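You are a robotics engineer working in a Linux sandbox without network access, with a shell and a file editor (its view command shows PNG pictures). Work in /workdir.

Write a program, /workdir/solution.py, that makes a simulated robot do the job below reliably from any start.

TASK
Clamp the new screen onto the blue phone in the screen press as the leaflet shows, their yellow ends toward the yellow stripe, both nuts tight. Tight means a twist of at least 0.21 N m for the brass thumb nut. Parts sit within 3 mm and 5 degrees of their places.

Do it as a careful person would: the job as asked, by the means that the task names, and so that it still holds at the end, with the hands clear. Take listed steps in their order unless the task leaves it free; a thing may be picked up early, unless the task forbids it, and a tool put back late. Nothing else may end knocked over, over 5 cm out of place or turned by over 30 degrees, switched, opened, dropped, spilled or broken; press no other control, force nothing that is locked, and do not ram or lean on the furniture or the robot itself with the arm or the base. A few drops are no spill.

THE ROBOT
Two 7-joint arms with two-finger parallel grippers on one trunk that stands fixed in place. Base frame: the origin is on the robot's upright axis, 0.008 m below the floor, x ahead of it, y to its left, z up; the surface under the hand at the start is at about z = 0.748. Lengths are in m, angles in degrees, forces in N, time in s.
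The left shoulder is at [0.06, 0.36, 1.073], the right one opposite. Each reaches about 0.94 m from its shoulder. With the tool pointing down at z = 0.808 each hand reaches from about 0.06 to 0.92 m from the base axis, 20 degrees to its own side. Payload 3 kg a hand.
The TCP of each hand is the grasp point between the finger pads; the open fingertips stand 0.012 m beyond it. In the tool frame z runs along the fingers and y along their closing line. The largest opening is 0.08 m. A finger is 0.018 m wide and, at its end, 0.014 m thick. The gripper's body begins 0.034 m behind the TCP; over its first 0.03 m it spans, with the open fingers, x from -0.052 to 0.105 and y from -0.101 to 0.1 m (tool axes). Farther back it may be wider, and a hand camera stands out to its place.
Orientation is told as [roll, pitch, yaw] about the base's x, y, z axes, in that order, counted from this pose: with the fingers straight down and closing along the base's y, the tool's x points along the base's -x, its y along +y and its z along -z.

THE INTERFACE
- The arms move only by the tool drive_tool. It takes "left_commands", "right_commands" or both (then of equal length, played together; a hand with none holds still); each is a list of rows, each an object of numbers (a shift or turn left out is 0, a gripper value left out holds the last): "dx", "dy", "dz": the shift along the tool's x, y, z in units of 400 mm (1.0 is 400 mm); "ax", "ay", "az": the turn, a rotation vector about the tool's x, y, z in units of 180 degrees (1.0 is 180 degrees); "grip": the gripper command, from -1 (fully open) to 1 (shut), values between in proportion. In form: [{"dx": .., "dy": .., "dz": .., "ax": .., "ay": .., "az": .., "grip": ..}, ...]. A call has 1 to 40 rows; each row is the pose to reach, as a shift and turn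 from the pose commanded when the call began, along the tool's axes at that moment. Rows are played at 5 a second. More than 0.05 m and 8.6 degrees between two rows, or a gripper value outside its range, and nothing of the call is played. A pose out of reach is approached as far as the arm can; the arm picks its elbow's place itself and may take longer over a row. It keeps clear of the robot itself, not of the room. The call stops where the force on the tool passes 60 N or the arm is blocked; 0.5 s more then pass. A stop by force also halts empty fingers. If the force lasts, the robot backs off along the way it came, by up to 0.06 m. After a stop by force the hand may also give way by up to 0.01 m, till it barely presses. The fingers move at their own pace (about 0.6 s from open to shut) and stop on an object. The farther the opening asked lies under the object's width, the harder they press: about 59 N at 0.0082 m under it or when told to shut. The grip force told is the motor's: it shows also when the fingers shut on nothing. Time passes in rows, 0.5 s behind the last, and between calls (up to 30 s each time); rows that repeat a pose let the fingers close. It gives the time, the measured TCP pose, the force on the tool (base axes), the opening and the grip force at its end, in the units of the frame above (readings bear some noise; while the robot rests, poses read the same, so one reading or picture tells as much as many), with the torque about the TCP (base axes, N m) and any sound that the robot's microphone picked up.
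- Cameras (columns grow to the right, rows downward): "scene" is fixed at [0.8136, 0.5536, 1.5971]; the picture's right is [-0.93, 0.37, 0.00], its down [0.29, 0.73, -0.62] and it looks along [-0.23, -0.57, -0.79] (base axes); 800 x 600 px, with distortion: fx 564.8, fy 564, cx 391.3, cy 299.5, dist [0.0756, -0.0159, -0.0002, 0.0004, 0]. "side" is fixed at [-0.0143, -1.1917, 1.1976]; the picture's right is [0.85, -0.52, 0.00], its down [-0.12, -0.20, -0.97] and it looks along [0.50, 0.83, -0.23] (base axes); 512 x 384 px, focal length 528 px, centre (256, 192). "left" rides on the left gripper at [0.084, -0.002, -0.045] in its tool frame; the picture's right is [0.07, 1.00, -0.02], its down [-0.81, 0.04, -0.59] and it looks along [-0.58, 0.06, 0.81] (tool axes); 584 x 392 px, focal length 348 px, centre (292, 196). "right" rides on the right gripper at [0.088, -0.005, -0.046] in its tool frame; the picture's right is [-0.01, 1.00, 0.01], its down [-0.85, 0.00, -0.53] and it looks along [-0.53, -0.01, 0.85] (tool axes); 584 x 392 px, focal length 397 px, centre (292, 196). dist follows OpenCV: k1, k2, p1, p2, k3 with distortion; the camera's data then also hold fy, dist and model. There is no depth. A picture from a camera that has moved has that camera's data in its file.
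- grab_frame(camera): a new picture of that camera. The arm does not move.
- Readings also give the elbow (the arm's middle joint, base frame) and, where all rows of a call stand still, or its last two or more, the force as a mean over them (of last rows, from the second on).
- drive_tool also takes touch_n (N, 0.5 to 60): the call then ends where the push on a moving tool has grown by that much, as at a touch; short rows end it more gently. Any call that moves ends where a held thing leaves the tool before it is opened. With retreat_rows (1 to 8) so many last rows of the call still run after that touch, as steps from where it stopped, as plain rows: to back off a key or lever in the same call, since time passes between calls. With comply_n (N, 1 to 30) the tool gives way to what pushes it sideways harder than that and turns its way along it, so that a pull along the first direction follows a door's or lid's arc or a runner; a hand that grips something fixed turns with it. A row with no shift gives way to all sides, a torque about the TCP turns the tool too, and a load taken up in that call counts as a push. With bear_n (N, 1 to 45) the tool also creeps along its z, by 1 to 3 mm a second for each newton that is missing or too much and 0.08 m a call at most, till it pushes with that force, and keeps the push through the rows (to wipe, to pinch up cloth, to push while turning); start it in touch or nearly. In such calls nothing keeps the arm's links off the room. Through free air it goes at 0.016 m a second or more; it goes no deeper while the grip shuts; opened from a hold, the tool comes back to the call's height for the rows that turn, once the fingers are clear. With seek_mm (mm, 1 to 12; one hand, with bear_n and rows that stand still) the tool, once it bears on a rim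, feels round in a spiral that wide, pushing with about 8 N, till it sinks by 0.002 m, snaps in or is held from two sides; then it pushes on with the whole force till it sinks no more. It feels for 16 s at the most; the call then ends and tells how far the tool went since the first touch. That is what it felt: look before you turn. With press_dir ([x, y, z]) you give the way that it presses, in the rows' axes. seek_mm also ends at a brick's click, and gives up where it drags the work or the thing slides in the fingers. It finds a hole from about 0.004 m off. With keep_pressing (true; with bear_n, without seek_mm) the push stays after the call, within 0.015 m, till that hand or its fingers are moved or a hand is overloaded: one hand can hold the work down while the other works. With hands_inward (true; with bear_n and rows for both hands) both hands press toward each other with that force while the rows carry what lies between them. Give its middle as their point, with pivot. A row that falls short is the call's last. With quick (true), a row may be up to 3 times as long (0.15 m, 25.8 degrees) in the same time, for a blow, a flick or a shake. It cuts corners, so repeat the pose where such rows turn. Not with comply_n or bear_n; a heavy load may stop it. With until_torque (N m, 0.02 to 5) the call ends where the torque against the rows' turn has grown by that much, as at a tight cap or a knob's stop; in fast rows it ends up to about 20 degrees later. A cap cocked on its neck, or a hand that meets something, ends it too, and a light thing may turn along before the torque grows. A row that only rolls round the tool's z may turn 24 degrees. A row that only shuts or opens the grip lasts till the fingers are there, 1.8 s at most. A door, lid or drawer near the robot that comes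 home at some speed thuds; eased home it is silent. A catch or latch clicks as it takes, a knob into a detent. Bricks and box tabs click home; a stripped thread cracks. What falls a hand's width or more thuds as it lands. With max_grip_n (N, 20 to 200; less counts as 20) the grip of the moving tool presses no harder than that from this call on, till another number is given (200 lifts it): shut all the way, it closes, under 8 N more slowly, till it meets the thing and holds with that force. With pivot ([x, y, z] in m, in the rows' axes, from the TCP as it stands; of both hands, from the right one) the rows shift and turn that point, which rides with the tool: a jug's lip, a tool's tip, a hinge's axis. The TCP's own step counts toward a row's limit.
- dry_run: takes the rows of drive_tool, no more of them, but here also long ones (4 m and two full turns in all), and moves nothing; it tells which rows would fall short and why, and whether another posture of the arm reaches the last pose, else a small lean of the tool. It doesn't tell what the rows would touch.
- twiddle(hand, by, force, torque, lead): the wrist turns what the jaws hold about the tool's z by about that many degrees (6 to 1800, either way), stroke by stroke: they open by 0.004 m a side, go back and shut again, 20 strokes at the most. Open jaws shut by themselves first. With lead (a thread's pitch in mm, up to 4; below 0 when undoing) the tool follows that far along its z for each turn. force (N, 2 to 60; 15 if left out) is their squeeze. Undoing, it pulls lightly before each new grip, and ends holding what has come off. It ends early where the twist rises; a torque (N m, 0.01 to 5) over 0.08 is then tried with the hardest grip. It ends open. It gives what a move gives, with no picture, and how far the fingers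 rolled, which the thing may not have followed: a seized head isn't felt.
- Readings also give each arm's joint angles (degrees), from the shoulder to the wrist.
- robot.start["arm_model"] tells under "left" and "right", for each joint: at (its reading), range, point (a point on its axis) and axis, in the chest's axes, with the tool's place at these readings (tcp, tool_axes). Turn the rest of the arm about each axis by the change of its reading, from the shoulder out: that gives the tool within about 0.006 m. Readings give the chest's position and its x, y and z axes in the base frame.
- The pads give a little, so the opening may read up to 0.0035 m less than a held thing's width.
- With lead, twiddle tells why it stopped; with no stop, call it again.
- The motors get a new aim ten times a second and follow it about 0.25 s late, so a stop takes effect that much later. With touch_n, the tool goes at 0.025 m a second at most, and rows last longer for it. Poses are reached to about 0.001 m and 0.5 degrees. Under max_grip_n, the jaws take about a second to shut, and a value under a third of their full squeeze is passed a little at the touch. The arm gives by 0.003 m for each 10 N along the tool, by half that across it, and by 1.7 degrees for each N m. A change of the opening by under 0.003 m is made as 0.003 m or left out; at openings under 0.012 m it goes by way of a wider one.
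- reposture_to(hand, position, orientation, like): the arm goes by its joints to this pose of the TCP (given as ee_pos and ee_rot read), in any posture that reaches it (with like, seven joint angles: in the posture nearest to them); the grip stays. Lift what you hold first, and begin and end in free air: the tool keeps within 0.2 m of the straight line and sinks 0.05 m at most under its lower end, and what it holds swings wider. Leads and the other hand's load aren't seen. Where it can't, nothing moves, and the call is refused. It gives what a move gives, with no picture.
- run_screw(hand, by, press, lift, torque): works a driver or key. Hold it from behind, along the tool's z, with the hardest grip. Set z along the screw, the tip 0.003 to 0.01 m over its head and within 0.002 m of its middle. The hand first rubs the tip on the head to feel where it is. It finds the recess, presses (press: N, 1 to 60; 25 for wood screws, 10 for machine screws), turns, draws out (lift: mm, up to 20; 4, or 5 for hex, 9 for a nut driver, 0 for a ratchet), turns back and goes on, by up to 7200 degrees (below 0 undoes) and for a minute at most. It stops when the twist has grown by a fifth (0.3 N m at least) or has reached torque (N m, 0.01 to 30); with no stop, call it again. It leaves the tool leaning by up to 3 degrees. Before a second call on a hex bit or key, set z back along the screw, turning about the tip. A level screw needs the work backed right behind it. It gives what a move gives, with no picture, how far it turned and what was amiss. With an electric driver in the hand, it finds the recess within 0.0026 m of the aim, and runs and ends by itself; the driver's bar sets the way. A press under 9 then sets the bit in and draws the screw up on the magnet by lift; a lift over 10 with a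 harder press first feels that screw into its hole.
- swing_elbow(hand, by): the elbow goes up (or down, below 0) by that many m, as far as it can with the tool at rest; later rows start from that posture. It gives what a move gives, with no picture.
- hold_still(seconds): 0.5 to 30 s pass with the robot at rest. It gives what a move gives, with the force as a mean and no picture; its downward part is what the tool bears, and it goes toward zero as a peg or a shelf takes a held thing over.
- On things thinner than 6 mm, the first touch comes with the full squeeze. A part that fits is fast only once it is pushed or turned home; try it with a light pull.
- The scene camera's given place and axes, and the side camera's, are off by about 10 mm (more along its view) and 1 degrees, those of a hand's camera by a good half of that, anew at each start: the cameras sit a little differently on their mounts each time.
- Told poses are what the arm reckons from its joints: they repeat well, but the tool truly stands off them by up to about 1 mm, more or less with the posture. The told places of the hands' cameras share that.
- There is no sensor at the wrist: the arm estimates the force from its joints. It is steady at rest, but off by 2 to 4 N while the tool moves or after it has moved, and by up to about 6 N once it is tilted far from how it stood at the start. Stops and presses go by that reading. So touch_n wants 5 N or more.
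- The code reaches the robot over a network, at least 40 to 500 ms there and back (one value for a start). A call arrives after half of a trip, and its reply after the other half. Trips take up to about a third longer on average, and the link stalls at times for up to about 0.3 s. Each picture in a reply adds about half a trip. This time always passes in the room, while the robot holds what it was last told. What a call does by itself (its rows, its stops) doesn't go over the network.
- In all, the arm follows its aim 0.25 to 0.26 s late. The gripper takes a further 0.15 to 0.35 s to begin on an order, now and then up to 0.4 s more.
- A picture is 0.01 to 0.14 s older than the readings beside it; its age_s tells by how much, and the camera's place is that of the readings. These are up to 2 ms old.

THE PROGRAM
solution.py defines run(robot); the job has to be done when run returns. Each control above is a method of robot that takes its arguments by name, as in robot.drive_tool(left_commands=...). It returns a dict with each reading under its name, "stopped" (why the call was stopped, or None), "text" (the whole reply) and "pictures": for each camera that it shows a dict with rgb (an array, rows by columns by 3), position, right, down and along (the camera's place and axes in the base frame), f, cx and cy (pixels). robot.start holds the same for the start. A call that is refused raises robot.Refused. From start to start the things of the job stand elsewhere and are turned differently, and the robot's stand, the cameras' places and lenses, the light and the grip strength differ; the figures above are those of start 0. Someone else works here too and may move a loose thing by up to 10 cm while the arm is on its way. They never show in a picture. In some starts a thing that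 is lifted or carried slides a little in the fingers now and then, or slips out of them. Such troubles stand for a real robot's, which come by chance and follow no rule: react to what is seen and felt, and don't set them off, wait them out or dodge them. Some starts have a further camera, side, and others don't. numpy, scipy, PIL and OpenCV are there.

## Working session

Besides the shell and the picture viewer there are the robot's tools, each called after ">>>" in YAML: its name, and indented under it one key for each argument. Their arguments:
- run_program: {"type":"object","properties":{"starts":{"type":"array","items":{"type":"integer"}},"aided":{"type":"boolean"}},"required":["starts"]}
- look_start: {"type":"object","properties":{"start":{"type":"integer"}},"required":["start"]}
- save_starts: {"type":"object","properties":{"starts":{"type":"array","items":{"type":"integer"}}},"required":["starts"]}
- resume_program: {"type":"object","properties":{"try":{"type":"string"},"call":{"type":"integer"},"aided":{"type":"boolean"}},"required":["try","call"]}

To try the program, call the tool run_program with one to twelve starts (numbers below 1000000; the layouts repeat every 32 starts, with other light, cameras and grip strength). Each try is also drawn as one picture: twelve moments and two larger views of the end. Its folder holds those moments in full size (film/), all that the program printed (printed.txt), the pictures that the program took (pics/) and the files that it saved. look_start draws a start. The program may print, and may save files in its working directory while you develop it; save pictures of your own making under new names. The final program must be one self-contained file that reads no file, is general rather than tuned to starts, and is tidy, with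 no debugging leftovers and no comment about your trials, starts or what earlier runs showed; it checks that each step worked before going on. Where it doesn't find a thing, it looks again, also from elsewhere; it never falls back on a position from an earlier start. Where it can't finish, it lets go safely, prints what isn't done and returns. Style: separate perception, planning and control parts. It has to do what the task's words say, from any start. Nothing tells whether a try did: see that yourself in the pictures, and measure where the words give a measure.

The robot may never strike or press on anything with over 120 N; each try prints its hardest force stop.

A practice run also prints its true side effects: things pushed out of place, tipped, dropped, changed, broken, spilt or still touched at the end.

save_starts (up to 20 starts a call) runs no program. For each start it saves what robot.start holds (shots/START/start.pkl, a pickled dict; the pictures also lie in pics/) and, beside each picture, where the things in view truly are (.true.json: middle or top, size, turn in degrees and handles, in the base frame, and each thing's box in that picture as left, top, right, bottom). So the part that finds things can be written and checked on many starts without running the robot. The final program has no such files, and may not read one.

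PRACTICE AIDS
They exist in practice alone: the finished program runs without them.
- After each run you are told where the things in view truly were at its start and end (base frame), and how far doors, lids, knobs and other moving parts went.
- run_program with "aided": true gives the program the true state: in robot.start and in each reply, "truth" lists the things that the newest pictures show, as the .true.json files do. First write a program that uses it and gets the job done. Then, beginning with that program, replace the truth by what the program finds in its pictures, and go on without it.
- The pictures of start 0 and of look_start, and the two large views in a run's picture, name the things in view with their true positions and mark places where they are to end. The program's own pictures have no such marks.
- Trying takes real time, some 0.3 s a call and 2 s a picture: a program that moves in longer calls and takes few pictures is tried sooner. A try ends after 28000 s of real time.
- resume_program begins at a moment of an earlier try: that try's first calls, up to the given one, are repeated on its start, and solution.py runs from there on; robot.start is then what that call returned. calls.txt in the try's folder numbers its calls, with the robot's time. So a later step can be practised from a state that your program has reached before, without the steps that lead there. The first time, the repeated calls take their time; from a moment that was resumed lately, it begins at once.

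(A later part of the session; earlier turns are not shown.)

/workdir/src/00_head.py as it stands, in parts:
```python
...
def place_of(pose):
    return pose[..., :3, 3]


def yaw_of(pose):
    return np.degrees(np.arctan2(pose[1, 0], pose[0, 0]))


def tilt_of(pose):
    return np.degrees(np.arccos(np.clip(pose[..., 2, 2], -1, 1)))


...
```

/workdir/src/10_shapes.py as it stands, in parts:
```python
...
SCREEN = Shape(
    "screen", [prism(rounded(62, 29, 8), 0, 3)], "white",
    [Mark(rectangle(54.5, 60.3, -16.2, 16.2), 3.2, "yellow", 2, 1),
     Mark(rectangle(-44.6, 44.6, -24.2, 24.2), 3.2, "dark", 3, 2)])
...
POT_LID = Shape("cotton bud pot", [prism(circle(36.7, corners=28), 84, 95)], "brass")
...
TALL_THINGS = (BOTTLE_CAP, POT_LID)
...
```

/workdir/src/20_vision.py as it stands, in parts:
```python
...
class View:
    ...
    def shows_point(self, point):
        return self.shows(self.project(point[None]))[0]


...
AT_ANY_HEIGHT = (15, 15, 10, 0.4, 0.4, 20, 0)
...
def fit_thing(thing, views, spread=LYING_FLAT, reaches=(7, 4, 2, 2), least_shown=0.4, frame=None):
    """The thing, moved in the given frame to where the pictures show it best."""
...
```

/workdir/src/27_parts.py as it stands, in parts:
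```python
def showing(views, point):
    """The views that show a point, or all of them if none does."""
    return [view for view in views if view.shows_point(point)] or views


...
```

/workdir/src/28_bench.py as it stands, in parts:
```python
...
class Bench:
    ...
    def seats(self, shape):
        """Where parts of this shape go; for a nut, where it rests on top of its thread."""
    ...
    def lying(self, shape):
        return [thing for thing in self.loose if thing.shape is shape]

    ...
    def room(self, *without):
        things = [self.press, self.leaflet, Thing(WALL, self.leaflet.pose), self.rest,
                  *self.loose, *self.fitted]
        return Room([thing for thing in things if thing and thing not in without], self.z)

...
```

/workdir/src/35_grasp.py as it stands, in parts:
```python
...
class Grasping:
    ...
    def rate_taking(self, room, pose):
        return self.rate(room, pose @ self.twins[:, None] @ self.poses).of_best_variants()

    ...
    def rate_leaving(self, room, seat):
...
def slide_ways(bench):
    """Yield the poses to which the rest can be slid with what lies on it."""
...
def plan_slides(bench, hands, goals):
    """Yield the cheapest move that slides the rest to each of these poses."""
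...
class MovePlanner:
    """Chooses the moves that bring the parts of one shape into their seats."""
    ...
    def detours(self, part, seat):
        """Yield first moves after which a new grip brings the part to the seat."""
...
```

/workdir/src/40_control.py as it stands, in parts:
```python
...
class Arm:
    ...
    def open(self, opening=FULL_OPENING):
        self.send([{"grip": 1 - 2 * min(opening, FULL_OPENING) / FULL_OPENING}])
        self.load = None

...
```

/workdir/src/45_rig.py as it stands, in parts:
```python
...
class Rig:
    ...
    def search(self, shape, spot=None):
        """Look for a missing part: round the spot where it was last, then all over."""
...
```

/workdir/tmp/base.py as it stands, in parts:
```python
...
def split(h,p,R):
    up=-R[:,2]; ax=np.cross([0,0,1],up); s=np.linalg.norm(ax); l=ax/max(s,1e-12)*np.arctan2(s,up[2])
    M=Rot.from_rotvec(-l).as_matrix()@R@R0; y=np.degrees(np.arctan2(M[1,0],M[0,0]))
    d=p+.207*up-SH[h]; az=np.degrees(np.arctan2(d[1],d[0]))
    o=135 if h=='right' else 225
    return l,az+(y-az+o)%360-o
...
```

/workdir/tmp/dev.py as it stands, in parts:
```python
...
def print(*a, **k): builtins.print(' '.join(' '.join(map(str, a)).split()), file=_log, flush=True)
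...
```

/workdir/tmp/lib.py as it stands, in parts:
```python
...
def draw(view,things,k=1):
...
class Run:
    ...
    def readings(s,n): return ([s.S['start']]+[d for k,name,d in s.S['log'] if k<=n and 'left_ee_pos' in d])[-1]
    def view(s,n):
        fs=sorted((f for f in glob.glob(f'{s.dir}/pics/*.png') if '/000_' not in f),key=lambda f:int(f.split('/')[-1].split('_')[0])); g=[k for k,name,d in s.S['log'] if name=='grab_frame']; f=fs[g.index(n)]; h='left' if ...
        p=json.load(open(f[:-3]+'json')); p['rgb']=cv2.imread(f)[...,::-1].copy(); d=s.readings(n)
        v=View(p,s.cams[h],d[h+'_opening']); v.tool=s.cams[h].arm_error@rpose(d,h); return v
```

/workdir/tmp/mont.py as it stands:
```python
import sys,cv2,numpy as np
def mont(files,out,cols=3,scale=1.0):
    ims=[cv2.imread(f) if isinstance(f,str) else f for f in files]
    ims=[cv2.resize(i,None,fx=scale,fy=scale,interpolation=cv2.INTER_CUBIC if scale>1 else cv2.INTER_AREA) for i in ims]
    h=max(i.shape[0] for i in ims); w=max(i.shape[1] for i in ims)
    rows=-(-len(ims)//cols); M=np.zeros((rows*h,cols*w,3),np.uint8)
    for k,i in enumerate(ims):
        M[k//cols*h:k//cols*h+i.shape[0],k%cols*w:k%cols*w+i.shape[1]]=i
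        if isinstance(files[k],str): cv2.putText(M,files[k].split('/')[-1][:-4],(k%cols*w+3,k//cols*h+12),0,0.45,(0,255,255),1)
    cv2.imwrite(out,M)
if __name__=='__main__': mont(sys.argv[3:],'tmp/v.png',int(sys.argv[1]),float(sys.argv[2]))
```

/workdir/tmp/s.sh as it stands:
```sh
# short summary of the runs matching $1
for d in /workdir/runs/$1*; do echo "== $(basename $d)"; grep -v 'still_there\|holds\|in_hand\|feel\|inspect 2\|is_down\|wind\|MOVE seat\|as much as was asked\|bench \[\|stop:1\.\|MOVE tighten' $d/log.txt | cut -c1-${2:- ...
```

```bash
cd /workdir; sh tmp/s.sh 016
```

```text
== 016_start11
Setback: the corner stop is no longer where it was
[90 t178] SEARCH corner stop (array([0.69, 0.23, 0.75]),)
[96 t190] found [(array([62.35, 28.34, 74.8 ]), '1.00 tilt 0', 'T [-0.5 -0.4 0. ] yaw -0 tilt 0'), (array([67.21, -2.34, 74.77]), '0.94 tilt 0', 'T [-
[115 t226] MOVE set aside left corner stop [67.2 -2.3 74.8] [64.4 -1.4 74.1] w41 cost 8.5 tilt 0 lean 0 drop 0.0
[162 t310] stop: in row 3 (right hand): the held thing left the tool; the commanded pose is now the
Setback: the right arm stopped: stopped in row 3 (right hand): the held thing left the tool; the commanded pose is now the measured one
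[164 t316] SEARCH phone (array([ 0.69, -0.37, 0.76]),)
[171 t333] found [(array([ 69.4 , -36.82, 76.2 ]), '1.00 tilt 0', 'T [-0. 0.2 1. ] yaw -0 tilt 0')]
[244 t472] stop: in row 2 (right hand): it sank and bears again, or is held from two sides; the com
[244 t472] seek ["right joints allow a turn about the tool's z of: [30.0, -340.0]", 'the right tool went since the first touch: [-0.0007, -0.0022, -0.
[255 t489] inspect 5 [-0.3 -0.3 0.1 -0.1 1.3 0.1] 0.61 T [-1.2 -0.6 1. ] yaw 0 tilt 0
[267 t511] stop: in row 1 (left hand): the held thing left the tool; the commanded pose is now the
Setback: the left arm stopped: stopped in row 1 (left hand): the held thing left the tool; the commanded pose is now the measured one
[268 t512] SEARCH thumb nut (array([0.76, 0.29, 0.76]),)
== 016_start12
[124 t224] MOVE set aside right phone [ 79.7 -21.2 75.2] [65.8 -1. 73.1] w61 cost 6.2 tilt 0 lean 0 drop -0.0
[163 t293] MOVE slide right parts rest [ 83.6 -19.5 74. ] [ 76.7 -23.5 73.2] w18 cost 20.9 tilt 0 lean 0 drop 0.0
[238 t442] inspect 5 [-0.1 0.3 0.1 -0.2 0.9 -0.1] 0.67 T [-1.3 -0.1 0.7] yaw -0 tilt 0
[460 t958] MOVE slide right parts rest [ 76.7 -23.5 74. ] [ 83.6 -19.5 73.2] w18 cost 0.0 tilt 0 lean 0 drop 0.0
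Done: the screen is clamped onto the phone and both nuts are tight.
[471 t981] END real 595
== 016_start19
[83 t142] stop: in row 2 (left hand): it sank and bears again, or is held from two sides; the comm
[83 t142] seek ["left joints allow a turn about the tool's z of: [270.0, -70.0]", 'the left tool went since the first touch: [0.0012, 0.0015, -0.011]'
[106 t174] MOVE set aside left corner stop [69.1 23.7 75. ] [69.2 -4.4 74.1] w33 cost 11.0 tilt 5 lean 0 drop 0.0
[155 t260] inspect 5 [ 0.2 0.3 0.1 -0.9 0. 0.8] 0.88 T [1. 0.4 0.2] yaw 1 tilt 0
Setback: no hand can bring the screen to its seat
Setback: no hand can bring the screen to its seat
Setback: no hand can bring the screen to its seat
Setback: no hand can bring the screen to its seat
Setback: no hand can bring the screen to its seat
Setback: no hand can bring the screen to its seat
Setback: no hand can bring the screen to its seat
Setback: no hand can bring the screen to its seat
Setback: no hand can bring the screen to its seat
Setback: no hand can bring the screen to its seat
== 016_start22
[64 t130] stop: in row 2 (right hand): it sank and bears again, or is held from two sides; the com
[64 t130] seek ["right joints allow a turn about the tool's z of: [300.0, -50.0]", 'the right tool went since the first touch: [-0.0033, -0.0005, -0.0
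[108 t210] MOVE set aside left corner stop [80.6 11.4 75.5] [66.5 10.9 74.8] w29 cost 7.5 tilt 5 lean 0 drop -0.0
Setback: the corner stop has shifted
[113 t226] MOVE set aside left corner stop [80.7 11.2 74.8] [59.1 0.6 74.8] w29 cost 8.5 tilt 10 lean 0 drop 0.0
Setback: the corner stop has shifted
[119 t235] MOVE set aside left corner stop [80.6 11.4 75.5] [66.5 10.9 74.8] w29 cost 7.5 tilt 5 lean 0 drop -0.0
Setback: the corner stop has shifted
[122 t240] MOVE set aside left corner stop [80.7 11.2 74.8] [59.1 0.6 74.8] w29 cost 8.5 tilt 10 lean 0 drop -0.0
Setback: the corner stop has shifted
[128 t248] MOVE set aside left corner stop [80.6 11.3 75.4] [66.5 10.9 74.8] w29 cost 7.5 tilt 5 lean 0 drop 0.0
[152 t289] inspect 5 [-0.7 3. 0.7 0.1 1.4 0.1] 0.84 T [0.1 2.5 0.1] yaw 0 tilt 0
[171 t327] stop: in row 2 (right hand): it sank and bears again, or is held from two sides; the com
[171 t327] seek ["right joints allow a turn about the tool's z of: [110.0, -230.0]", 'the right tool went since the first touch: [0.002, -0.0004, -0.0
== 016_start23
[61 t113] stop: in row 6 (left hand): the held thing left the tool; the commanded pose is now the
Setback: the corner stop has slipped
[64 t117] SEARCH corner stop (array([0.77, 0.12, 0.76]),)
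[125 t211] found [(array([63.47, 11.31, 74.85]), '1.00 tilt 0', 'T [-0.7 0.9 0.5] yaw -0 tilt 0'), (array([52.11, 12.23, 74.86]), '1.00 tilt 0', 'T [-
[143 t259] seek ["left joints allow a turn about the tool's z of: [70.0, -280.0]", 'the left tool went since the first touch: [-0.0018, -0.0056, 0.0]'
[147 t280] seek ["left joints allow a turn about the tool's z of: [70.0, -280.0]", 'the left tool went since the first touch: [0.0048, -0.0023, 0.0]']
Setback: the left arm stopped: it fell short
[149 t283] SEARCH corner stop (None,)
[203 t359] found [(array([52.07, 12.28, 74.86]), '1.00 tilt 0', 'T [0.3 0.2 0.4] yaw 0 tilt 0'), (array([67.74, 3.42, 74.86]), '0.99 tilt 0', 'T [-0.4
[204 t367] reposture left [-15.6, -18.5, 7.2, 134.5, -1.2, 85.6, -8.9]
[206 t371] reposture right [-9.0, -18.2, 1.3, 134.5, -3.0, 85.5, -6.9]
[221 t412] seek ["left joints allow a turn about the tool's z of: [260.0, -100.0]", 'the left tool went since the first touch: [-0.0016, -0.0053, -0.0
[225 t433] seek ["left joints allow a turn about the tool's z of: [260.0, -100.0]", 'the left tool went since the first touch: [0.0047, -0.0018, -0.00
[236 t448] inspect 5 [-0.2 -0.5 -0.3 -1.6 -3.4 -0.2] 0.55 T [-1.2 -0.7 0.3] yaw -0 tilt 0
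== 016_start24
[140 t236] MOVE slide right parts rest [ 82.6 -27.1 74.4] [ 80.6 -27.1 73.6] w18 cost 18.0 tilt 0 lean 0 drop 0.0
[192 t318] inspect 5 [ 0.5 0.5 0.8 -0.1 2. 0.2] 0.76 T [ 0.7 0.4 -0.8] yaw 0 tilt 0
[209 t354] stop: in row 2 (left hand): it sank and bears again, or is held from two sides; the comm
[209 t354] seek ["left joints allow a turn about the tool's z of: [340.0, -10.0]", 'the left tool went since the first touch: [0.0, -0.0017, -0.0069]'
[220 t368] inspect 5 [-0.1 -0.2 -0.1 -0.1 0.2 0.1] 0.71 T [-0.3 -0.6 -0.8] yaw 0 tilt 0
Done: the screen is clamped onto the phone and both nuts are tight.
[443 t925] END real 593
== 016_start7
[98 t155] MOVE set aside left corner stop [84.9 24.6 75.6] [62.6 -1.9 74.8] w31 cost 5.7 tilt 5 lean 0 drop 0.0
[197 t295] stop: in row 1 (right hand): the held thing left the tool; the commanded pose is now the
Setback: the right arm stopped: stopped in row 1 (right hand): the held thing left the tool; the commanded pose is now the measured one
[199 t298] SEARCH pressure bar (array([0.58, 0.16, 0.76]),)
[206 t313] found [(array([58.05, 16.29, 75.24]), '0.97 tilt 0', 'T [-0.5 0.1 -0.4] yaw 0 tilt 0')]
[232 t357] inspect 5 [ 0.1 -1. -0.4 0.2 0.9 0. ] 0.70 T [ 0.3 -0.9 0.1] yaw -0 tilt 0
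[251 t393] stop: in row 2 (left hand): it sank and bears again, or is held from two sides; the comm
[251 t393] seek ["left joints allow a turn about the tool's z of: [200.0, -150.0]", 'the left tool went since the first touch: [-0.0025, 0.0029, -0.00
Done: the screen is clamped onto the phone and both nuts are tight.
[427 t838] END real 553
== 016_start9
[171 t298] stop: in row 1 (right hand): the held thing left the tool; the commanded pose is now the
Setback: the right arm stopped: stopped in row 1 (right hand): the held thing left the tool; the commanded pose is now the measured one
[173 t302] SEARCH press pad (array([ 0.57, -0.43, 0.75]),)
[180 t318] found [(array([ 57.2 , -42.99, 74.21]), '1.00 tilt 0', 'T [ 1. -0.1 -0.1] yaw -1 tilt 0')]
[233 t406] stop: in row 2 (right hand): it sank and bears again, or is held from two sides; the com
[233 t406] seek ["right joints allow a turn about the tool's z of: [210.0, -150.0]", 'the right tool went since the first touch: [0.0006, -0.0037, -0.
Done: the screen is clamped onto the phone and both nuts are tight.
[448 t919] END real 573
```

```bash
cd /workdir && cat > tmp/blk.py <<'E'
import sys,glob,re
# blk.py RUNGLOB PATTERN [skip-regex] : print the MOVE blocks that contain the pattern
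skip=sys.argv[3] if len(sys.argv)>3 else 'still_there 1|as much as was asked|it sank'
for f in sorted(glob.glob(f'/workdir/runs/{sys.argv[1]}/log.txt')):
    for b in re.split(r'\n(?=\[\d+ t\d+\] MOVE)',open(f).read()):
        if re.search(sys.argv[2],b):
            print('==',f.split('/')[-2])
            for l in b.splitlines():
                if not re.search(skip,l): print(re.sub(r'\["\w+ joints allow.*?touch:','',re.sub(r' t\d+\]',']',l))[:135])
E
python3 tmp/blk.py '016_start[179]*' seek 'still_there|as much as was asked|it sank|holds';python3 tmp/blk.py '016_start2[24]' seek 'still_there|as much as was asked|it sank|holds'
```

```text
== 016_start11
[225] MOVE seat right pressure bar [54.6 4.6 74.5] [75.6 -7. 77.5] w45 cost 0.6 tilt 10 lean 0 drop -0.0
[232] feel 0.2 [-0.7 -1.1 1.7]
[234] in_hand [-0.1 0.1 0.4 -0. -0.2 0.2] 1.00 T [ 0.4 -1.1 0.5] yaw -1 tilt 0
[238] in_hand [-1.1 0.5 4. -0. -0.3 0.6] 1.00 T [ 0.4 1.2 -2.3] yaw -1 tilt 1
[240] feel 4.0 [ 0.9 -0.4 -1. ]
[242] in_hand [ 0.2 0.2 -0.9 0. 0.2 -0.4] 0.93 T [-0.6 1.1 1.8] yaw 0 tilt 0
[243] feel 18.9 [ 0.5 0. -1.1]
[249] inspect 2 [-0.4 -1.5 4.8 3.4 0.8 0.2] 0.44 T [-1.2 -0.6 1. ] yaw 0 tilt 0
[255] inspect 5 [-0.3 -0.3 0.1 -0.1 1.3 0.1] 0.61 T [-1.2 -0.6 1. ] yaw 0 tilt 0
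== 016_start11
[274] MOVE seat left thumb nut [75.9 28.6 74.7] [75.3 2.3 79.2] w26 cost 0.0 tilt 0 lean 0 drop 0.0
[281] feel 0.3 [-0.4 0.8 0.5]
[283] in_hand [ 2.2 -0.5 -1.5 -0. 1.2 -0. ] 0.90 T [-1. 0.1 1. ] yaw 13 tilt 0
[287] in_hand [-0.1 -0.3 -0.6 0. -1.2 -0. ] 0.98 T [0.2 0.3 1. ] yaw 13 tilt 0
[289] feel 3.2 [0.7 0.6 2.3]
[291] in_hand [ 2.2 -0.4 -0.7 -0. 0.1 0. ] 0.93 T [2.8 1.2 1.9] yaw 13 tilt 2
[292] feel 3.3 [0.1 0.5 4.6]
[298] inspect 2 [ 0. -0. 1.6 -0.5 -2.6 0. ] 0.62 T [-0.2 0.3 1.1] yaw 28 tilt 0
== 016_start19
[66] MOVE seat left corner stop [86.6 37.6 75. ] [80. -2.2 75.8] w33 cost 1.7 tilt 15 lean 0 drop 0.0
[72] feel 0.4 [ 0.6 -0.7 -0.1]
[74] in_hand [ 0.7 -0.4 -0.6 0. 0.4 -0.1] 1.00 T [ 0.1 -0.1 -0.1] yaw 0 tilt 0
[77] in_hand [-1.6 -0.8 0.5 0. -1.3 0.3] 1.00 T [0.4 0.3 0.5] yaw 0 tilt 0
[79] feel 11.0 [0.2 1. 1.9]
[81] in_hand [ 1.2 -0.5 -0.6 -0. 0.6 0. ] 1.00 T [-2.4 -0.6 1. ] yaw 1 tilt 2
[82] feel 10.8 [ 0. 0.3 -0.5]
[88] inspect 2 [ 1. 0.3 -0.5 -0.3 -0.5 -0.1] 0.92 T [0.2 1.2 0.2] yaw -0 tilt 0
== 016_start7
[232] MOVE seat left thumb nut [78.9 8.4 75.5] [79.6 -2. 80.3] w27 cost 0.5 tilt 15 lean 0 drop -0.0
[240] feel 0.5 [-0.4 -0.3 0.1]
[242] in_hand [ 2.9 -0.2 -1.7 0. 0.6 0. ] 0.89 T [ 0.3 -1.3 -0.1] yaw -25 tilt 0
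[245] in_hand [ 5. -0.1 -3.4 -0. 3.6 -0. ] 0.68 T [ 0.6 -0.7 0.3] yaw -25 tilt 1
[247] feel 5.4 [-0.2 -1.2 -1.5]
[249] in_hand [ 2.4 -0.2 -1.9 0. 1.1 0. ] 0.89 T [ 1.1 -2.9 -0.9] yaw -21 tilt 3
[250] feel 5.3 [ 1.1 0.2 -1.2]
[256] inspect 2 [ 0.6 -0.7 -1.3 -1.6 -0.7 0. ] 0.71 T [ 0.2 -0.1 -1. ] yaw -33 tilt 0
== 016_start9
[215] MOVE seat right thumb nut [65. 16.8 74.5] [ 79.5 -17.3 79.2] w27 cost 1.2 tilt 5 lean 0 drop -0.0
[222] feel 0.3 [ 1.8 0.5 -1. ]
[224] in_hand [ 4.1 0.4 -2.6 -0. 1.1 -0. ] 0.87 T [-0.3 -0.6 -0.3] yaw 19 tilt 0
[227] in_hand [ 7.2 0.3 -3.9 0. 2.3 0. ] 0.78 T [-0.7 -1.3 -0.7] yaw 19 tilt 0
[229] feel 5.3 [ 0. 0.5 -1.3]
[231] in_hand [ 3.9 0.6 -1.5 -0. 1.1 -0. ] 0.76 T [-0.6 2.8 -2.2] yaw 19 tilt 1
[232] feel 5.2 [ 1.1 0.4 -2.2]
[238] inspect 2 [-0.2 0.5 -0.6 1.6 1.4 -0. ] 0.65 T [ 0. -0.1 -0.2] yaw -42 tilt 0
== 016_start22
[46] MOVE seat right corner stop [73.3 1.9 75.5] [ 82.2 -13.5 76.2] w29 cost 1.3 tilt 0 lean 0 drop 0.0
[52] feel 0.8 [1.3 2.1 1.5]
[54] in_hand [-0.1 0.4 1.1 -0. 0.5 0.7] 0.98 T [ 0.9 0.4 -0. ] yaw -0 tilt 0
[58] in_hand [-1.8 0.3 1.9 0. -0.5 0.8] 0.98 T [ 0.2 -1. 0.7] yaw -0 tilt 0
[60] feel 6.4 [-1.8 1.9 2.5]
[62] in_hand [-0.2 0.2 1.4 -0. 0.3 0.6] 0.98 T [ 2.2 -0.8 0.6] yaw 0 tilt 1
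[63] feel 9.3 [1. 1.1 1.6]
[69] inspect 2 [-0.3 0.3 -0.5 -0.3 0.8 -0.2] 0.92 T [ 0.4 -0.3 0.3] yaw -1 tilt 0
== 016_start22
[152] MOVE seat right corner stop [66.4 11.3 75.6] [ 87.3 -12.6 76.2] w29 cost 2.5 tilt 20 lean 0 drop 0.5
[160] feel 1.3 [0.5 2. 4.1]
[162] in_hand [-1.2 -0.1 1.6 0. 0.8 -1. ] 0.92 T [ 0.2 -0.3 0.1] yaw -0 tilt 0
[165] in_hand [-2.5 -0.2 2.1 -0. 0.5 -0.9] 0.96 T [ 0.5 -0.6 0.4] yaw 0 tilt 1
[167] feel 5.9 [7.2 3.4 0.5]
[169] in_hand [-1.6 0.1 2.6 0. 0.8 -0.7] 0.89 T [-0.9 -0.2 0.1] yaw -0 tilt 2
[170] feel 9.4 [0.9 2.6 1.1]
[176] inspect 2 [ 0.9 0.2 -0.2 -0.4 0.3 -0.8] 0.91 T [ 0.6 -0. 0.3] yaw 0 tilt 0
== 016_start22
[293] MOVE seat right thumb nut [63.3 -9.2 75.4] [82.3 1.7 79.8] w25 cost 0.9 tilt 20 lean 0 drop 0.0
[299] feel 1.0 [0.8 4.1 0.8]
[301] in_hand [ 2.2 0.3 -0.8 0. 1.9 -0. ] 0.93 T [-0.2 0.4 0.7] yaw 13 tilt 0
[304] in_hand [ 4.3 0.1 -2. -0. 3.3 0. ] 0.93 T [ 0.2 -0.8 1. ] yaw 14 tilt 0
[306] feel 5.0 [2.6 1.2 7.2]
[308] in_hand [ 2.4 0.2 -1.1 -0. 1.8 -0. ] 0.86 T [3.2 0.8 0.5] yaw 13 tilt 2
[309] feel 4.9 [1.6 1.9 1.3]
[315] inspect 2 [ 0.2 0.2 0.1 -0.6 -0.9 -0. ] 0.81 T [ 0.4 -0.7 0.6] yaw -2 tilt 0
== 016_start24
[192] MOVE seat left pressure bar [50.8 21. 74. ] [81.9 2.3 77.5] w52 cost 1.6 tilt 25 lean 0 drop 0.0
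[198] feel 0.7 [0.8 0.3 0.9]
[200] in_hand [-0.2 0.5 0.7 0. 0. -0.2] 0.97 T [ 0. -1.9 -1.6] yaw 0 tilt 0
[204] in_hand [-0.3 0.6 0.7 -0. -0.1 -0.1] 1.00 T [-0.2 1.3 -1.2] yaw -0 tilt 1
[205] feel 7.0 [-0.2 -0.7 -3.3]
[207] in_hand [-0.3 0.3 0.6 -0. -0.2 -0.1] 0.97 T [-0.3 1.1 -1.5] yaw 0 tilt 0
[208] feel 7.1 [ 2. -3.4 -1.9]
[214] inspect 2 [ 0.8 -1. 9. 4.9 3.6 -0.3] 0.46 T [-0.3 -0.6 -0.8] yaw 0 tilt 0
[220] inspect 5 [-0.1 -0.2 -0.1 -0.1 0.2 0.1] 0.71 T [-0.3 -0.6 -0.8] yaw 0 tilt 0
```

```bash
cd /workdir && cat > tmp/slides.py <<'E'
import sys,glob,re,numpy as np
np.set_printoptions(precision=1,suppress=True,linewidth=200)
N=lambda s:np.array(s.split(),float)
n=0
for f in sorted(glob.glob(f'/workdir/runs/{sys.argv[1]}/log.txt')):
    for b in re.split(r'\n(?=\[\d+ t\d+\] MOVE)',open(f).read()):
        h=re.findall(r'\[(\d+) t\d+\] in_hand \[(.*?)\] (\S+) T \[(.*?)\] yaw (\S+) tilt (\S+)',b)
        if len(h)<2: continue
        n+=1
        m=re.match(r'.*MOVE (.*?) \[.*tilt (\d+) lean (\d+)',b)
        dT=N(h[1][3])-N(h[0][3]); dF=N(h[1][1])-N(h[0][1]); dt=float(h[1][5])-float(m[3])
        if np.linalg.norm(dT)>2.6 or abs(dt)>1.5 or abs(dF[0]*.5+dF[2]*.86)>1:
            print(f.split('/')[-2],h[0][0],h[1][0],m[1],'t'+m[2],'true',dT,'tilt',dt,'fit',dF,h[0][2],h[1][2])
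print(n)
E
python3 tmp/slides.py '01[56]*'; python3 tmp/blk.py 016_start23 'slipped|fell short' | head -50
```

```text
015_start2 208 212 seat left thumb nut t5 true [-0.1  1.1 -0.4] tilt 0.0 fit [-0.4 -0.4  1.6 -0.  -1.4 -0. ] 0.84 0.86
016_start11 56 60 seat left corner stop t0 true [-0.1  0.8 -4.2] tilt 3.0 fit [-0.1 -0.2  4.5 -0.  -2.2 -0.5] 1.00 0.93
016_start11 124 127 set aside left corner stop t0 true [ 0.   0.8 -0.9] tilt 0.0 fit [-0.4  0.7  1.4  0.   0.1  0.2] 0.91 0.93
016_start11 234 238 seat right pressure bar t10 true [ 0.   2.3 -2.8] tilt 1.0 fit [-1.   0.4  3.6  0.  -0.1  0.4] 1.00 1.00
016_start12 134 137 set aside right phone t0 true [-0.7  0.3 -1.4] tilt 0.0 fit [0.5 0.7 2.  0.  0.  0.3] 1.00 1.00
016_start12 221 225 seat left pressure bar t25 true [ 0.4  1.6 -3.8] tilt 1.0 fit [-1.3 -0.3  2.4  0.  -0.7  0. ] 0.97 0.97
016_start22 212 216 seat right screen t5 true [ 0.5 -1.7  0.5] tilt 0.0 fit [-0.5 -0.3 -1.4  0.  -0.5  0.2] 0.85 0.81
016_start22 283 287 seat right thumb nut t10 true [ 0.6 -0.4  0.4] tilt 0.0 fit [ 0.2 -0.2 -1.5 -0.   1.6 -0. ] 1.00 0.88
016_start24 158 161 seat right screen t10 true [ 0.  -1.1 -0.8] tilt 0.0 fit [1.  0.8 1.6 0.  0.2 0.1] 0.66 0.66
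016_start24 200 204 seat left pressure bar t25 true [-0.2  3.2  0.4] tilt 1.0 fit [-0.1  0.1  0.  -0.  -0.1  0.1] 0.97 1.00
016_start9 54 57 seat right corner stop t0 true [-0.9 -0.9 -9.4] tilt 5.0 fit [-1.3  0.4  8.9 -0.  -5.3 -0.4] 0.98 0.93
016_start9 112 116 seat left corner stop t35 true [-1.7  0.4 -2.5] tilt 1.0 fit [-1.3 -0.2  0.6  0.   0.3  0.5] 0.95 0.93
016_start9 247 250 seat left thumb nut t20 true [-0.2  1.4 -0.8] tilt 1.0 fit [0.1 0.8 1.5 0.  1.  0. ] 1.00 0.91
84
== 016_start23
[46] MOVE seat left corner stop [68.6 24.8 74.9] [77. 11.7 75.6] w29 cost 0.6 tilt 5 lean 0 drop 0.0
[53] still_there 2 [-0.7 -0.1 -0.3 0.1 -0.1 -0.5] 0.98 T [-0.2 -0.2 0.7] yaw -0 tilt 0
[54] feel 0.7 [0.2 1.5 2. ]
[55] holds -0.5 35.4
[56] in_hand [-0.1 0.1 0.3 -0. 0.6 -0.1] 0.98 T [-0.2 0. 0.7] yaw -0 tilt 0
[58] holds -0.5 35.3
[59] in_hand [-1.4 -0.5 0.6 0. -0.2 -0.1] 0.94 T [-0.9 0.8 0.2] yaw -0 tilt 0
[61] stop: in row 6 (left hand): the held thing left the tool; the commanded pose is now the
[61] feel 17.7 [ 0.4 -0.3 2.8]
[62] holds -29.4 12.8
Setback: the corner stop has slipped
[64] SEARCH corner stop (array([0.77, 0.12, 0.76]),)
[125] found [(array([63.47, 11.31, 74.85]), '1.00 tilt 0', 'T [-0.7 0.9 0.5] yaw -0 tilt 0'), (array([52.11, 12.23, 74.86]), '1.00 tilt
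== 016_start23
[125] MOVE seat left corner stop [63.5 11.3 74.9] [77. 11.7 75.6] w29 cost 0.7 tilt 5 lean 0 drop 0.0
[131] still_there 2 [-0.5 0.9 -0.2 0. 0. 0.1] 0.97 T [-0.2 -0.1 0.7] yaw -0 tilt 0
[132] feel 0.5 [-0.7 0.6 2.3]
[133] holds -0.5 35.5
[134] in_hand [-0.1 0. 0.1 -0. 0.9 0.1] 0.98 T [-0.2 0.1 0.7] yaw -0 tilt 0
[136] holds -0.5 35.5
[137] in_hand [-1. -0. 0.9 0. 0.1 0.2] 0.87 T [-0.4 -0.3 0.1] yaw -0 tilt 0
[138] feel 15.0 [1.2 0.2 1. ]
[139] holds -0.5 35.6
[140] in_hand [-1.1 -0.6 1.2 0. 0. 0.2] 0.86 T [-0.2 0.8 -0.5] yaw -0 tilt 0
[142] feel 14.4 [1.4 0.6 0.8]
[143] seek  [-0.0018, -0.0056, 0.0]']
[144] holds -0.5 35.8
[145] in_hand [-0.5 0.6 0.1 -0. 0.7 0.2] 0.86 T [ 0.5 -0.6 0.8] yaw 0 tilt 0
[146] feel 14.3 [ 0.2 -0.2 1.8]
[147] seek  [0.0048, -0.0023, 0.0]']
Setback: the left arm stopped: it fell short
[149] SEARCH corner stop (None,)
[203] found [(array([52.07, 12.28, 74.86]), '1.00 tilt 0', 'T [0.3 0.2 0.4] yaw 0 tilt 0'), (array([67.74, 3.42, 74.86]), '0.99 tilt 0'
```

```bash
cd /workdir && grep -h 'bench \[' -A1 runs/016_start*/log.txt | grep -v '^--' | sed 's/array//g; s/\] \[(\[.*//; s/.*nut:/nut:/' | paste - - | cut -c16-190; cat > tmp/t.py <<'E'
from lib import *
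R=Run('016_start23')
for n in (146,147,148,149):
    d=R.readings(n); print(n,d['left_ee_pos'],d['left_ee_rot'],d['left_wrist_force'],d['stopped'])
print(R.readings(147)['text'][-400:])
R=Run('016_start19'); B=R.B
print(B.rest.middle,yaw_of(B.rest.pose),B.rest.size,[t.middle for t in B.riders])
print(len(list(slide_ways(B))))
for m in plan_slides(B,R.hands,slide_ways(B)): print(place_of(m.goal)[:2],m.cost,end='; ')
g=[k for k,name,d in R.S['log'] if name=='grab_frame']
ims=[draw(R.view(n),[B.rest,B.leaflet]+B.loose) for n in (g[8],g[9],g[10],g[4])]
cv2.imwrite('/workdir/tmp/v.png',np.vstack([np.hstack(ims[:2]),np.hstack(ims[2:])]))
E
rm -f tmp/v.png; cd tmp; python3 t.py
```

```text
[756.17 -70.35 755.48] 91.8 s0.9359 z740.5 sup0.84 leaf [ 36.2 -95.1 -15. 0. 0. -4.2] 1.02 0.79 [([ 0.4, 1.2, -6.8, -0.1, -0.3, 0.1]), ([-6.8, 1.1, 2.9, -0. , 0. , -0.1])	nut:
[815.26 61.11 747.75] 104.2 s1.0511 z730.9 sup0.83 leaf [ 42.9 -117.4 -16.8 0. 0. 3.7] 0.95 0.64 [([ 3.4, -0.5, 0.8, 0.1, 0.5, -0.5]), ([-3.4, -2.5, -7.1, 0.6, 0.2, 0.5])	nut:
[812.8 48.44 758.43] 104.3 s1.0614 z741.4 sup0.82 leaf [ 15.6 -107.6 -17. 0. 0. -2.2] 1.04 0.73 [([-1.4, -4. , 7.1, -0.4, 0.4, 0.3]), ([-2.3, 0.1, 8.8, 0.1, -0.1, -0. ])	nut:1
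[838. -74.21 762.36] 99.6 s0.9267 z747.5 sup0.86 leaf [ -6.5 -108.6 -14.8 0. 0. -0.9] 0.99 0.80 [([-0.5, 3.2, 1.5, -0. , -0.4, -0. ]), ([ 1.7, -0.6, -5.4, -0.2, -0.5, 0.3])	nu
[803.96 62.34 756.27] 97.2 s0.9455 z741.1 sup0.84 leaf [ -36.7 -111.3 -15.1 0. 0. -0.7] 0.96 0.65 [([ 3.6, -0.1, 4.4, 0.3, 0.1, -0.1]), ([-0.5, -1. , 2.5, -0. , -0.1, -0.3])	n
[819.35 22.64 752.55] 103.6 s1.0775 z735.3 sup0.84 leaf [ 1.3 -115.8 -17.2 0. 0. 0.2] 0.94 0.77 [([-0.8, -3.8, -6.6, 0.1, -0.1, -0.2]), ([ 1.8, 0.4, -17.5, 0.1, -0. , -0.5])	n
[ 789.69 -119.08 763.69] 86.5 s0.9991 z747.7 sup0.84 leaf [ 19.1 -99.9 -16. 0. 0. 3.3] 1.01 0.74 [([ 1.2, 3.6, 1.3, -0.5, 0.6, 0. ]), ([10.1, -1.8, -4.2, 0.3, -0. , 0. ])	nut:
[811.61 -75.54 753.1 ] 80.3 s0.9929 z737.2 sup0.85 leaf [ 24.6 -94.2 -15.9 0. 0. 0.7] 0.94 0.70 [([-0.3, -3.9, 0.5, 0.1, 0.7, 0.5]), ([ 3.3, -3.8, -8.1, 0.2, -0.5, 0.1])	nut:0
146 [0.7625, 0.1159, 0.7867] [0.1, -4.3, -173.0] [0.2, -0.2, 1.8] stopped in row 9 (left hand): the force on the tool changed by as much as was asked; the commanded pose now lies on the row's line, as far along as the tool got
147 [0.768, 0.1135, 0.7868] [-0.2, -4.2, -172.9] [0.0, 2.9, 10.7] None
148 [0.7679, 0.1135, 0.7869] [-0.2, -4.2, -172.9] [1.0, 0.5, 1.4] None
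149 [0.7663, 0.1125, 0.8256] [-0.2, -4.2, -172.9] [0.3, 2.0, -0.3] None
09, 0.1, -0.01]
right_opening: 0.0801
right_grip_force: 0.0
right_joint angles: [-45.3, -22.6, 33.9, 134.3, 6.7, 86.1, -17.4]
right_elbow: [0.0522, -0.2861, 1.391]
left joints allow a turn about the tool's z of: [70.0, -280.0]
the left tool went since the first touch: [0.0048, -0.0023, 0.0]
chest position: [-0.0004, 0.0, 1.073]
chest axes: [[1.0, 0.0, 0.0003], [0.0, 1.0, 0.0], [-0.0003, 0.0, 1.0]]
[ 0.867 -0.255  0.749] -84.50728190995814 [0.116 0.197 0.015] [array([ 0.912, -0.249,  0.757])]
27
[ 0.867 -0.235] 0.0; [ 0.867 -0.215] 0.0; [ 0.867 -0.195] 0.0; [ 0.857 -0.238] 0.0; [ 0.847 -0.22 ] 0.0; [ 0.837 -0.203] 0.0; [ 0.827 -0.186] 0.0; [ 0.817 -0.168] 0.0; [ 0.85  -0.245] 0.0; [ 0.832 -0.235] 0.0; [ 0.815 -0.225] 0.0; [ 0.847 -0.255] 0.0; [ 0.827 -0.255] 0.0; [ 0.807 -0.255] 0.0; [ 0.85  -0.265] 0.0; [ 0.832 -0.275] 0.0; [ 0.815 -0.285] 0.0; [ 0.857 -0.272] 0.0; [ 0.847 -0.29 ] 0.0; [ 0.837 -0.307] 0.0; [ 0.827 -0.324] 0.0; [ 0.817 -0.342] 0.0; [ 0.867 -0.275] 0.0; [ 0.867 -0.295] 0.0; [ 0.867 -0.315] 0.0; [ 0.867 -0.335] 0.0; [ 0.867 -0.355] 0.0; 
```

View /workdir/tmp/v.png

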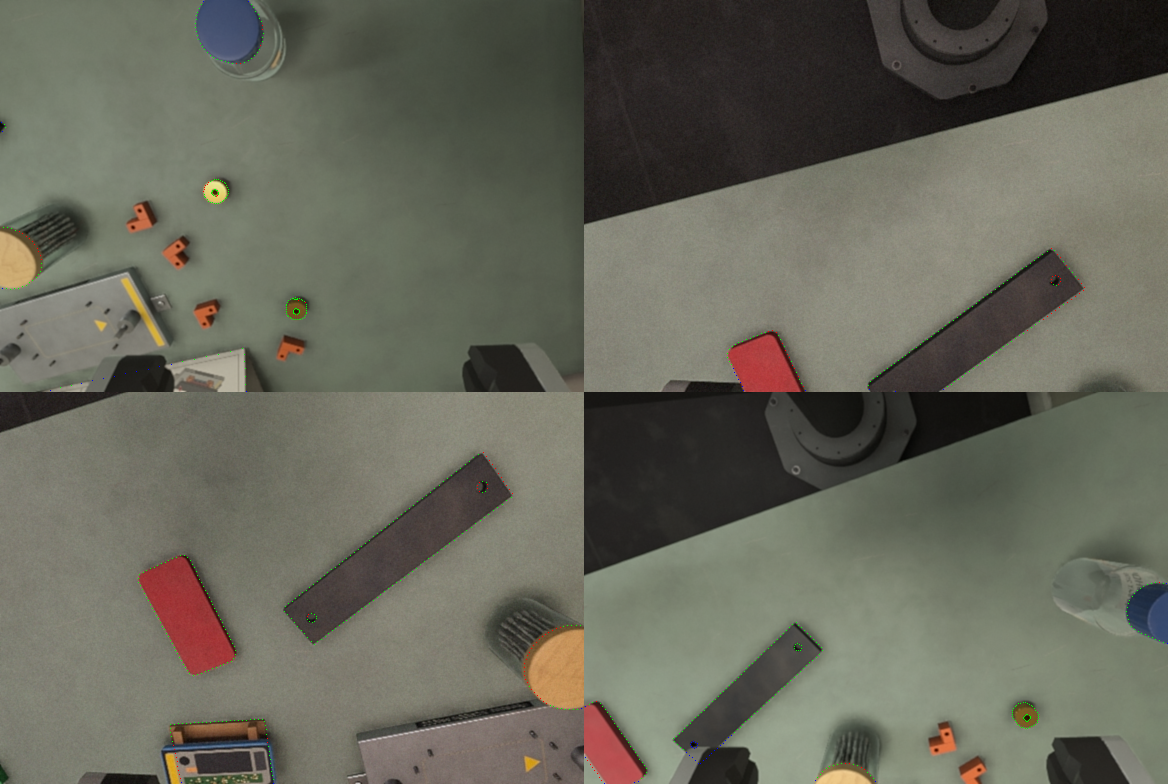

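```bash
cd /workdir && cat > tmp/t.py <<'E'
from lib import *
R=Run('016_start19'); B=R.B
g=[k for k,name,d in R.S['log'] if name=='grab_frame' and k<=46]
views=[R.view(n) for n in g]
S=B.lying(SCREEN)[0]
print([n for n,v in zip(g,views) if v.shows_point(S.middle)])
f=fit_thing(S,showing(views,S.middle),AT_ANY_HEIGHT); print(f.middle,f.support,tilt_of(f.pose),tilt_of(S.pose))
P=MovePlanner(B,R.hands,SCREEN); seat=B.seats(SCREEN)[0]
for h in P.pinching: print(h.reach.side,h.rate_leaving(B.room(S),seat).costs.min(),h.rate_leaving(B.room(S,B.leaflet),seat).costs.min(),h.rate_leaving(B.room(S,*B.lying(POT_LID)),seat).costs.min(),h.rate_taking(B.room(S),S.pose).costs.min())
d=sorted(P.detours(S,seat),key=by_cost)[:3]; print([(m.kind,m.cost) for m in d])
print([(t.shape.name,t.middle) for t in B.loose if t.shape in TALL_THINGS])
E
cd tmp; python3 t.py; grep MOVE ../runs/016_start19/log.txt | cut -c1-140
```

```text
[2, 12, 23, 25, 32]
[ 0.911 -0.248  0.759] 0.9875424688561721 1.0271587370963433 0.33038432988056415
left 0.0 0.0 0.0 inf
right 5.646519129401764 5.646519129401764 5.646519129401764 inf
[('set aside', np.float64(inf)), ('set aside', np.float64(inf)), ('set aside', np.float64(inf))]
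[('bottle', array([0.441, 0.367, 0.871])), ('cotton bud pot', array([0.646, 0.072, 0.831]))]
[46 t68] MOVE seat left corner stop [79.5 26.2 75. ] [82.6 11.9 75.8] w33 cost 1.5 tilt 10 lean 0 drop 0.0
[66 t113] MOVE seat left corner stop [86.6 37.6 75. ] [80. -2.2 75.8] w33 cost 1.7 tilt 15 lean 0 drop 0.0
[88 t147] MOVE seat left corner stop [63.5 18.9 75. ] [76.8 10.4 75.8] w33 cost 3.7 tilt 15 lean 0 drop 2.8
[106 t174] MOVE set aside left corner stop [69.1 23.7 75. ] [69.2 -4.4 74.1] w33 cost 11.0 tilt 5 lean 0 drop 0.0
[124 t200] MOVE seat right corner stop [69.2 -4.4 75. ] [85.8 -0.7 75.8] w33 cost 6.0 tilt 31 lean 0 drop 4.6
[155 t260] MOVE seat right phone [ 81.4 -26. 76.2] [81.3 4.8 75.8] w62 cost 7.0 tilt 10 lean 15 drop 11.5
```

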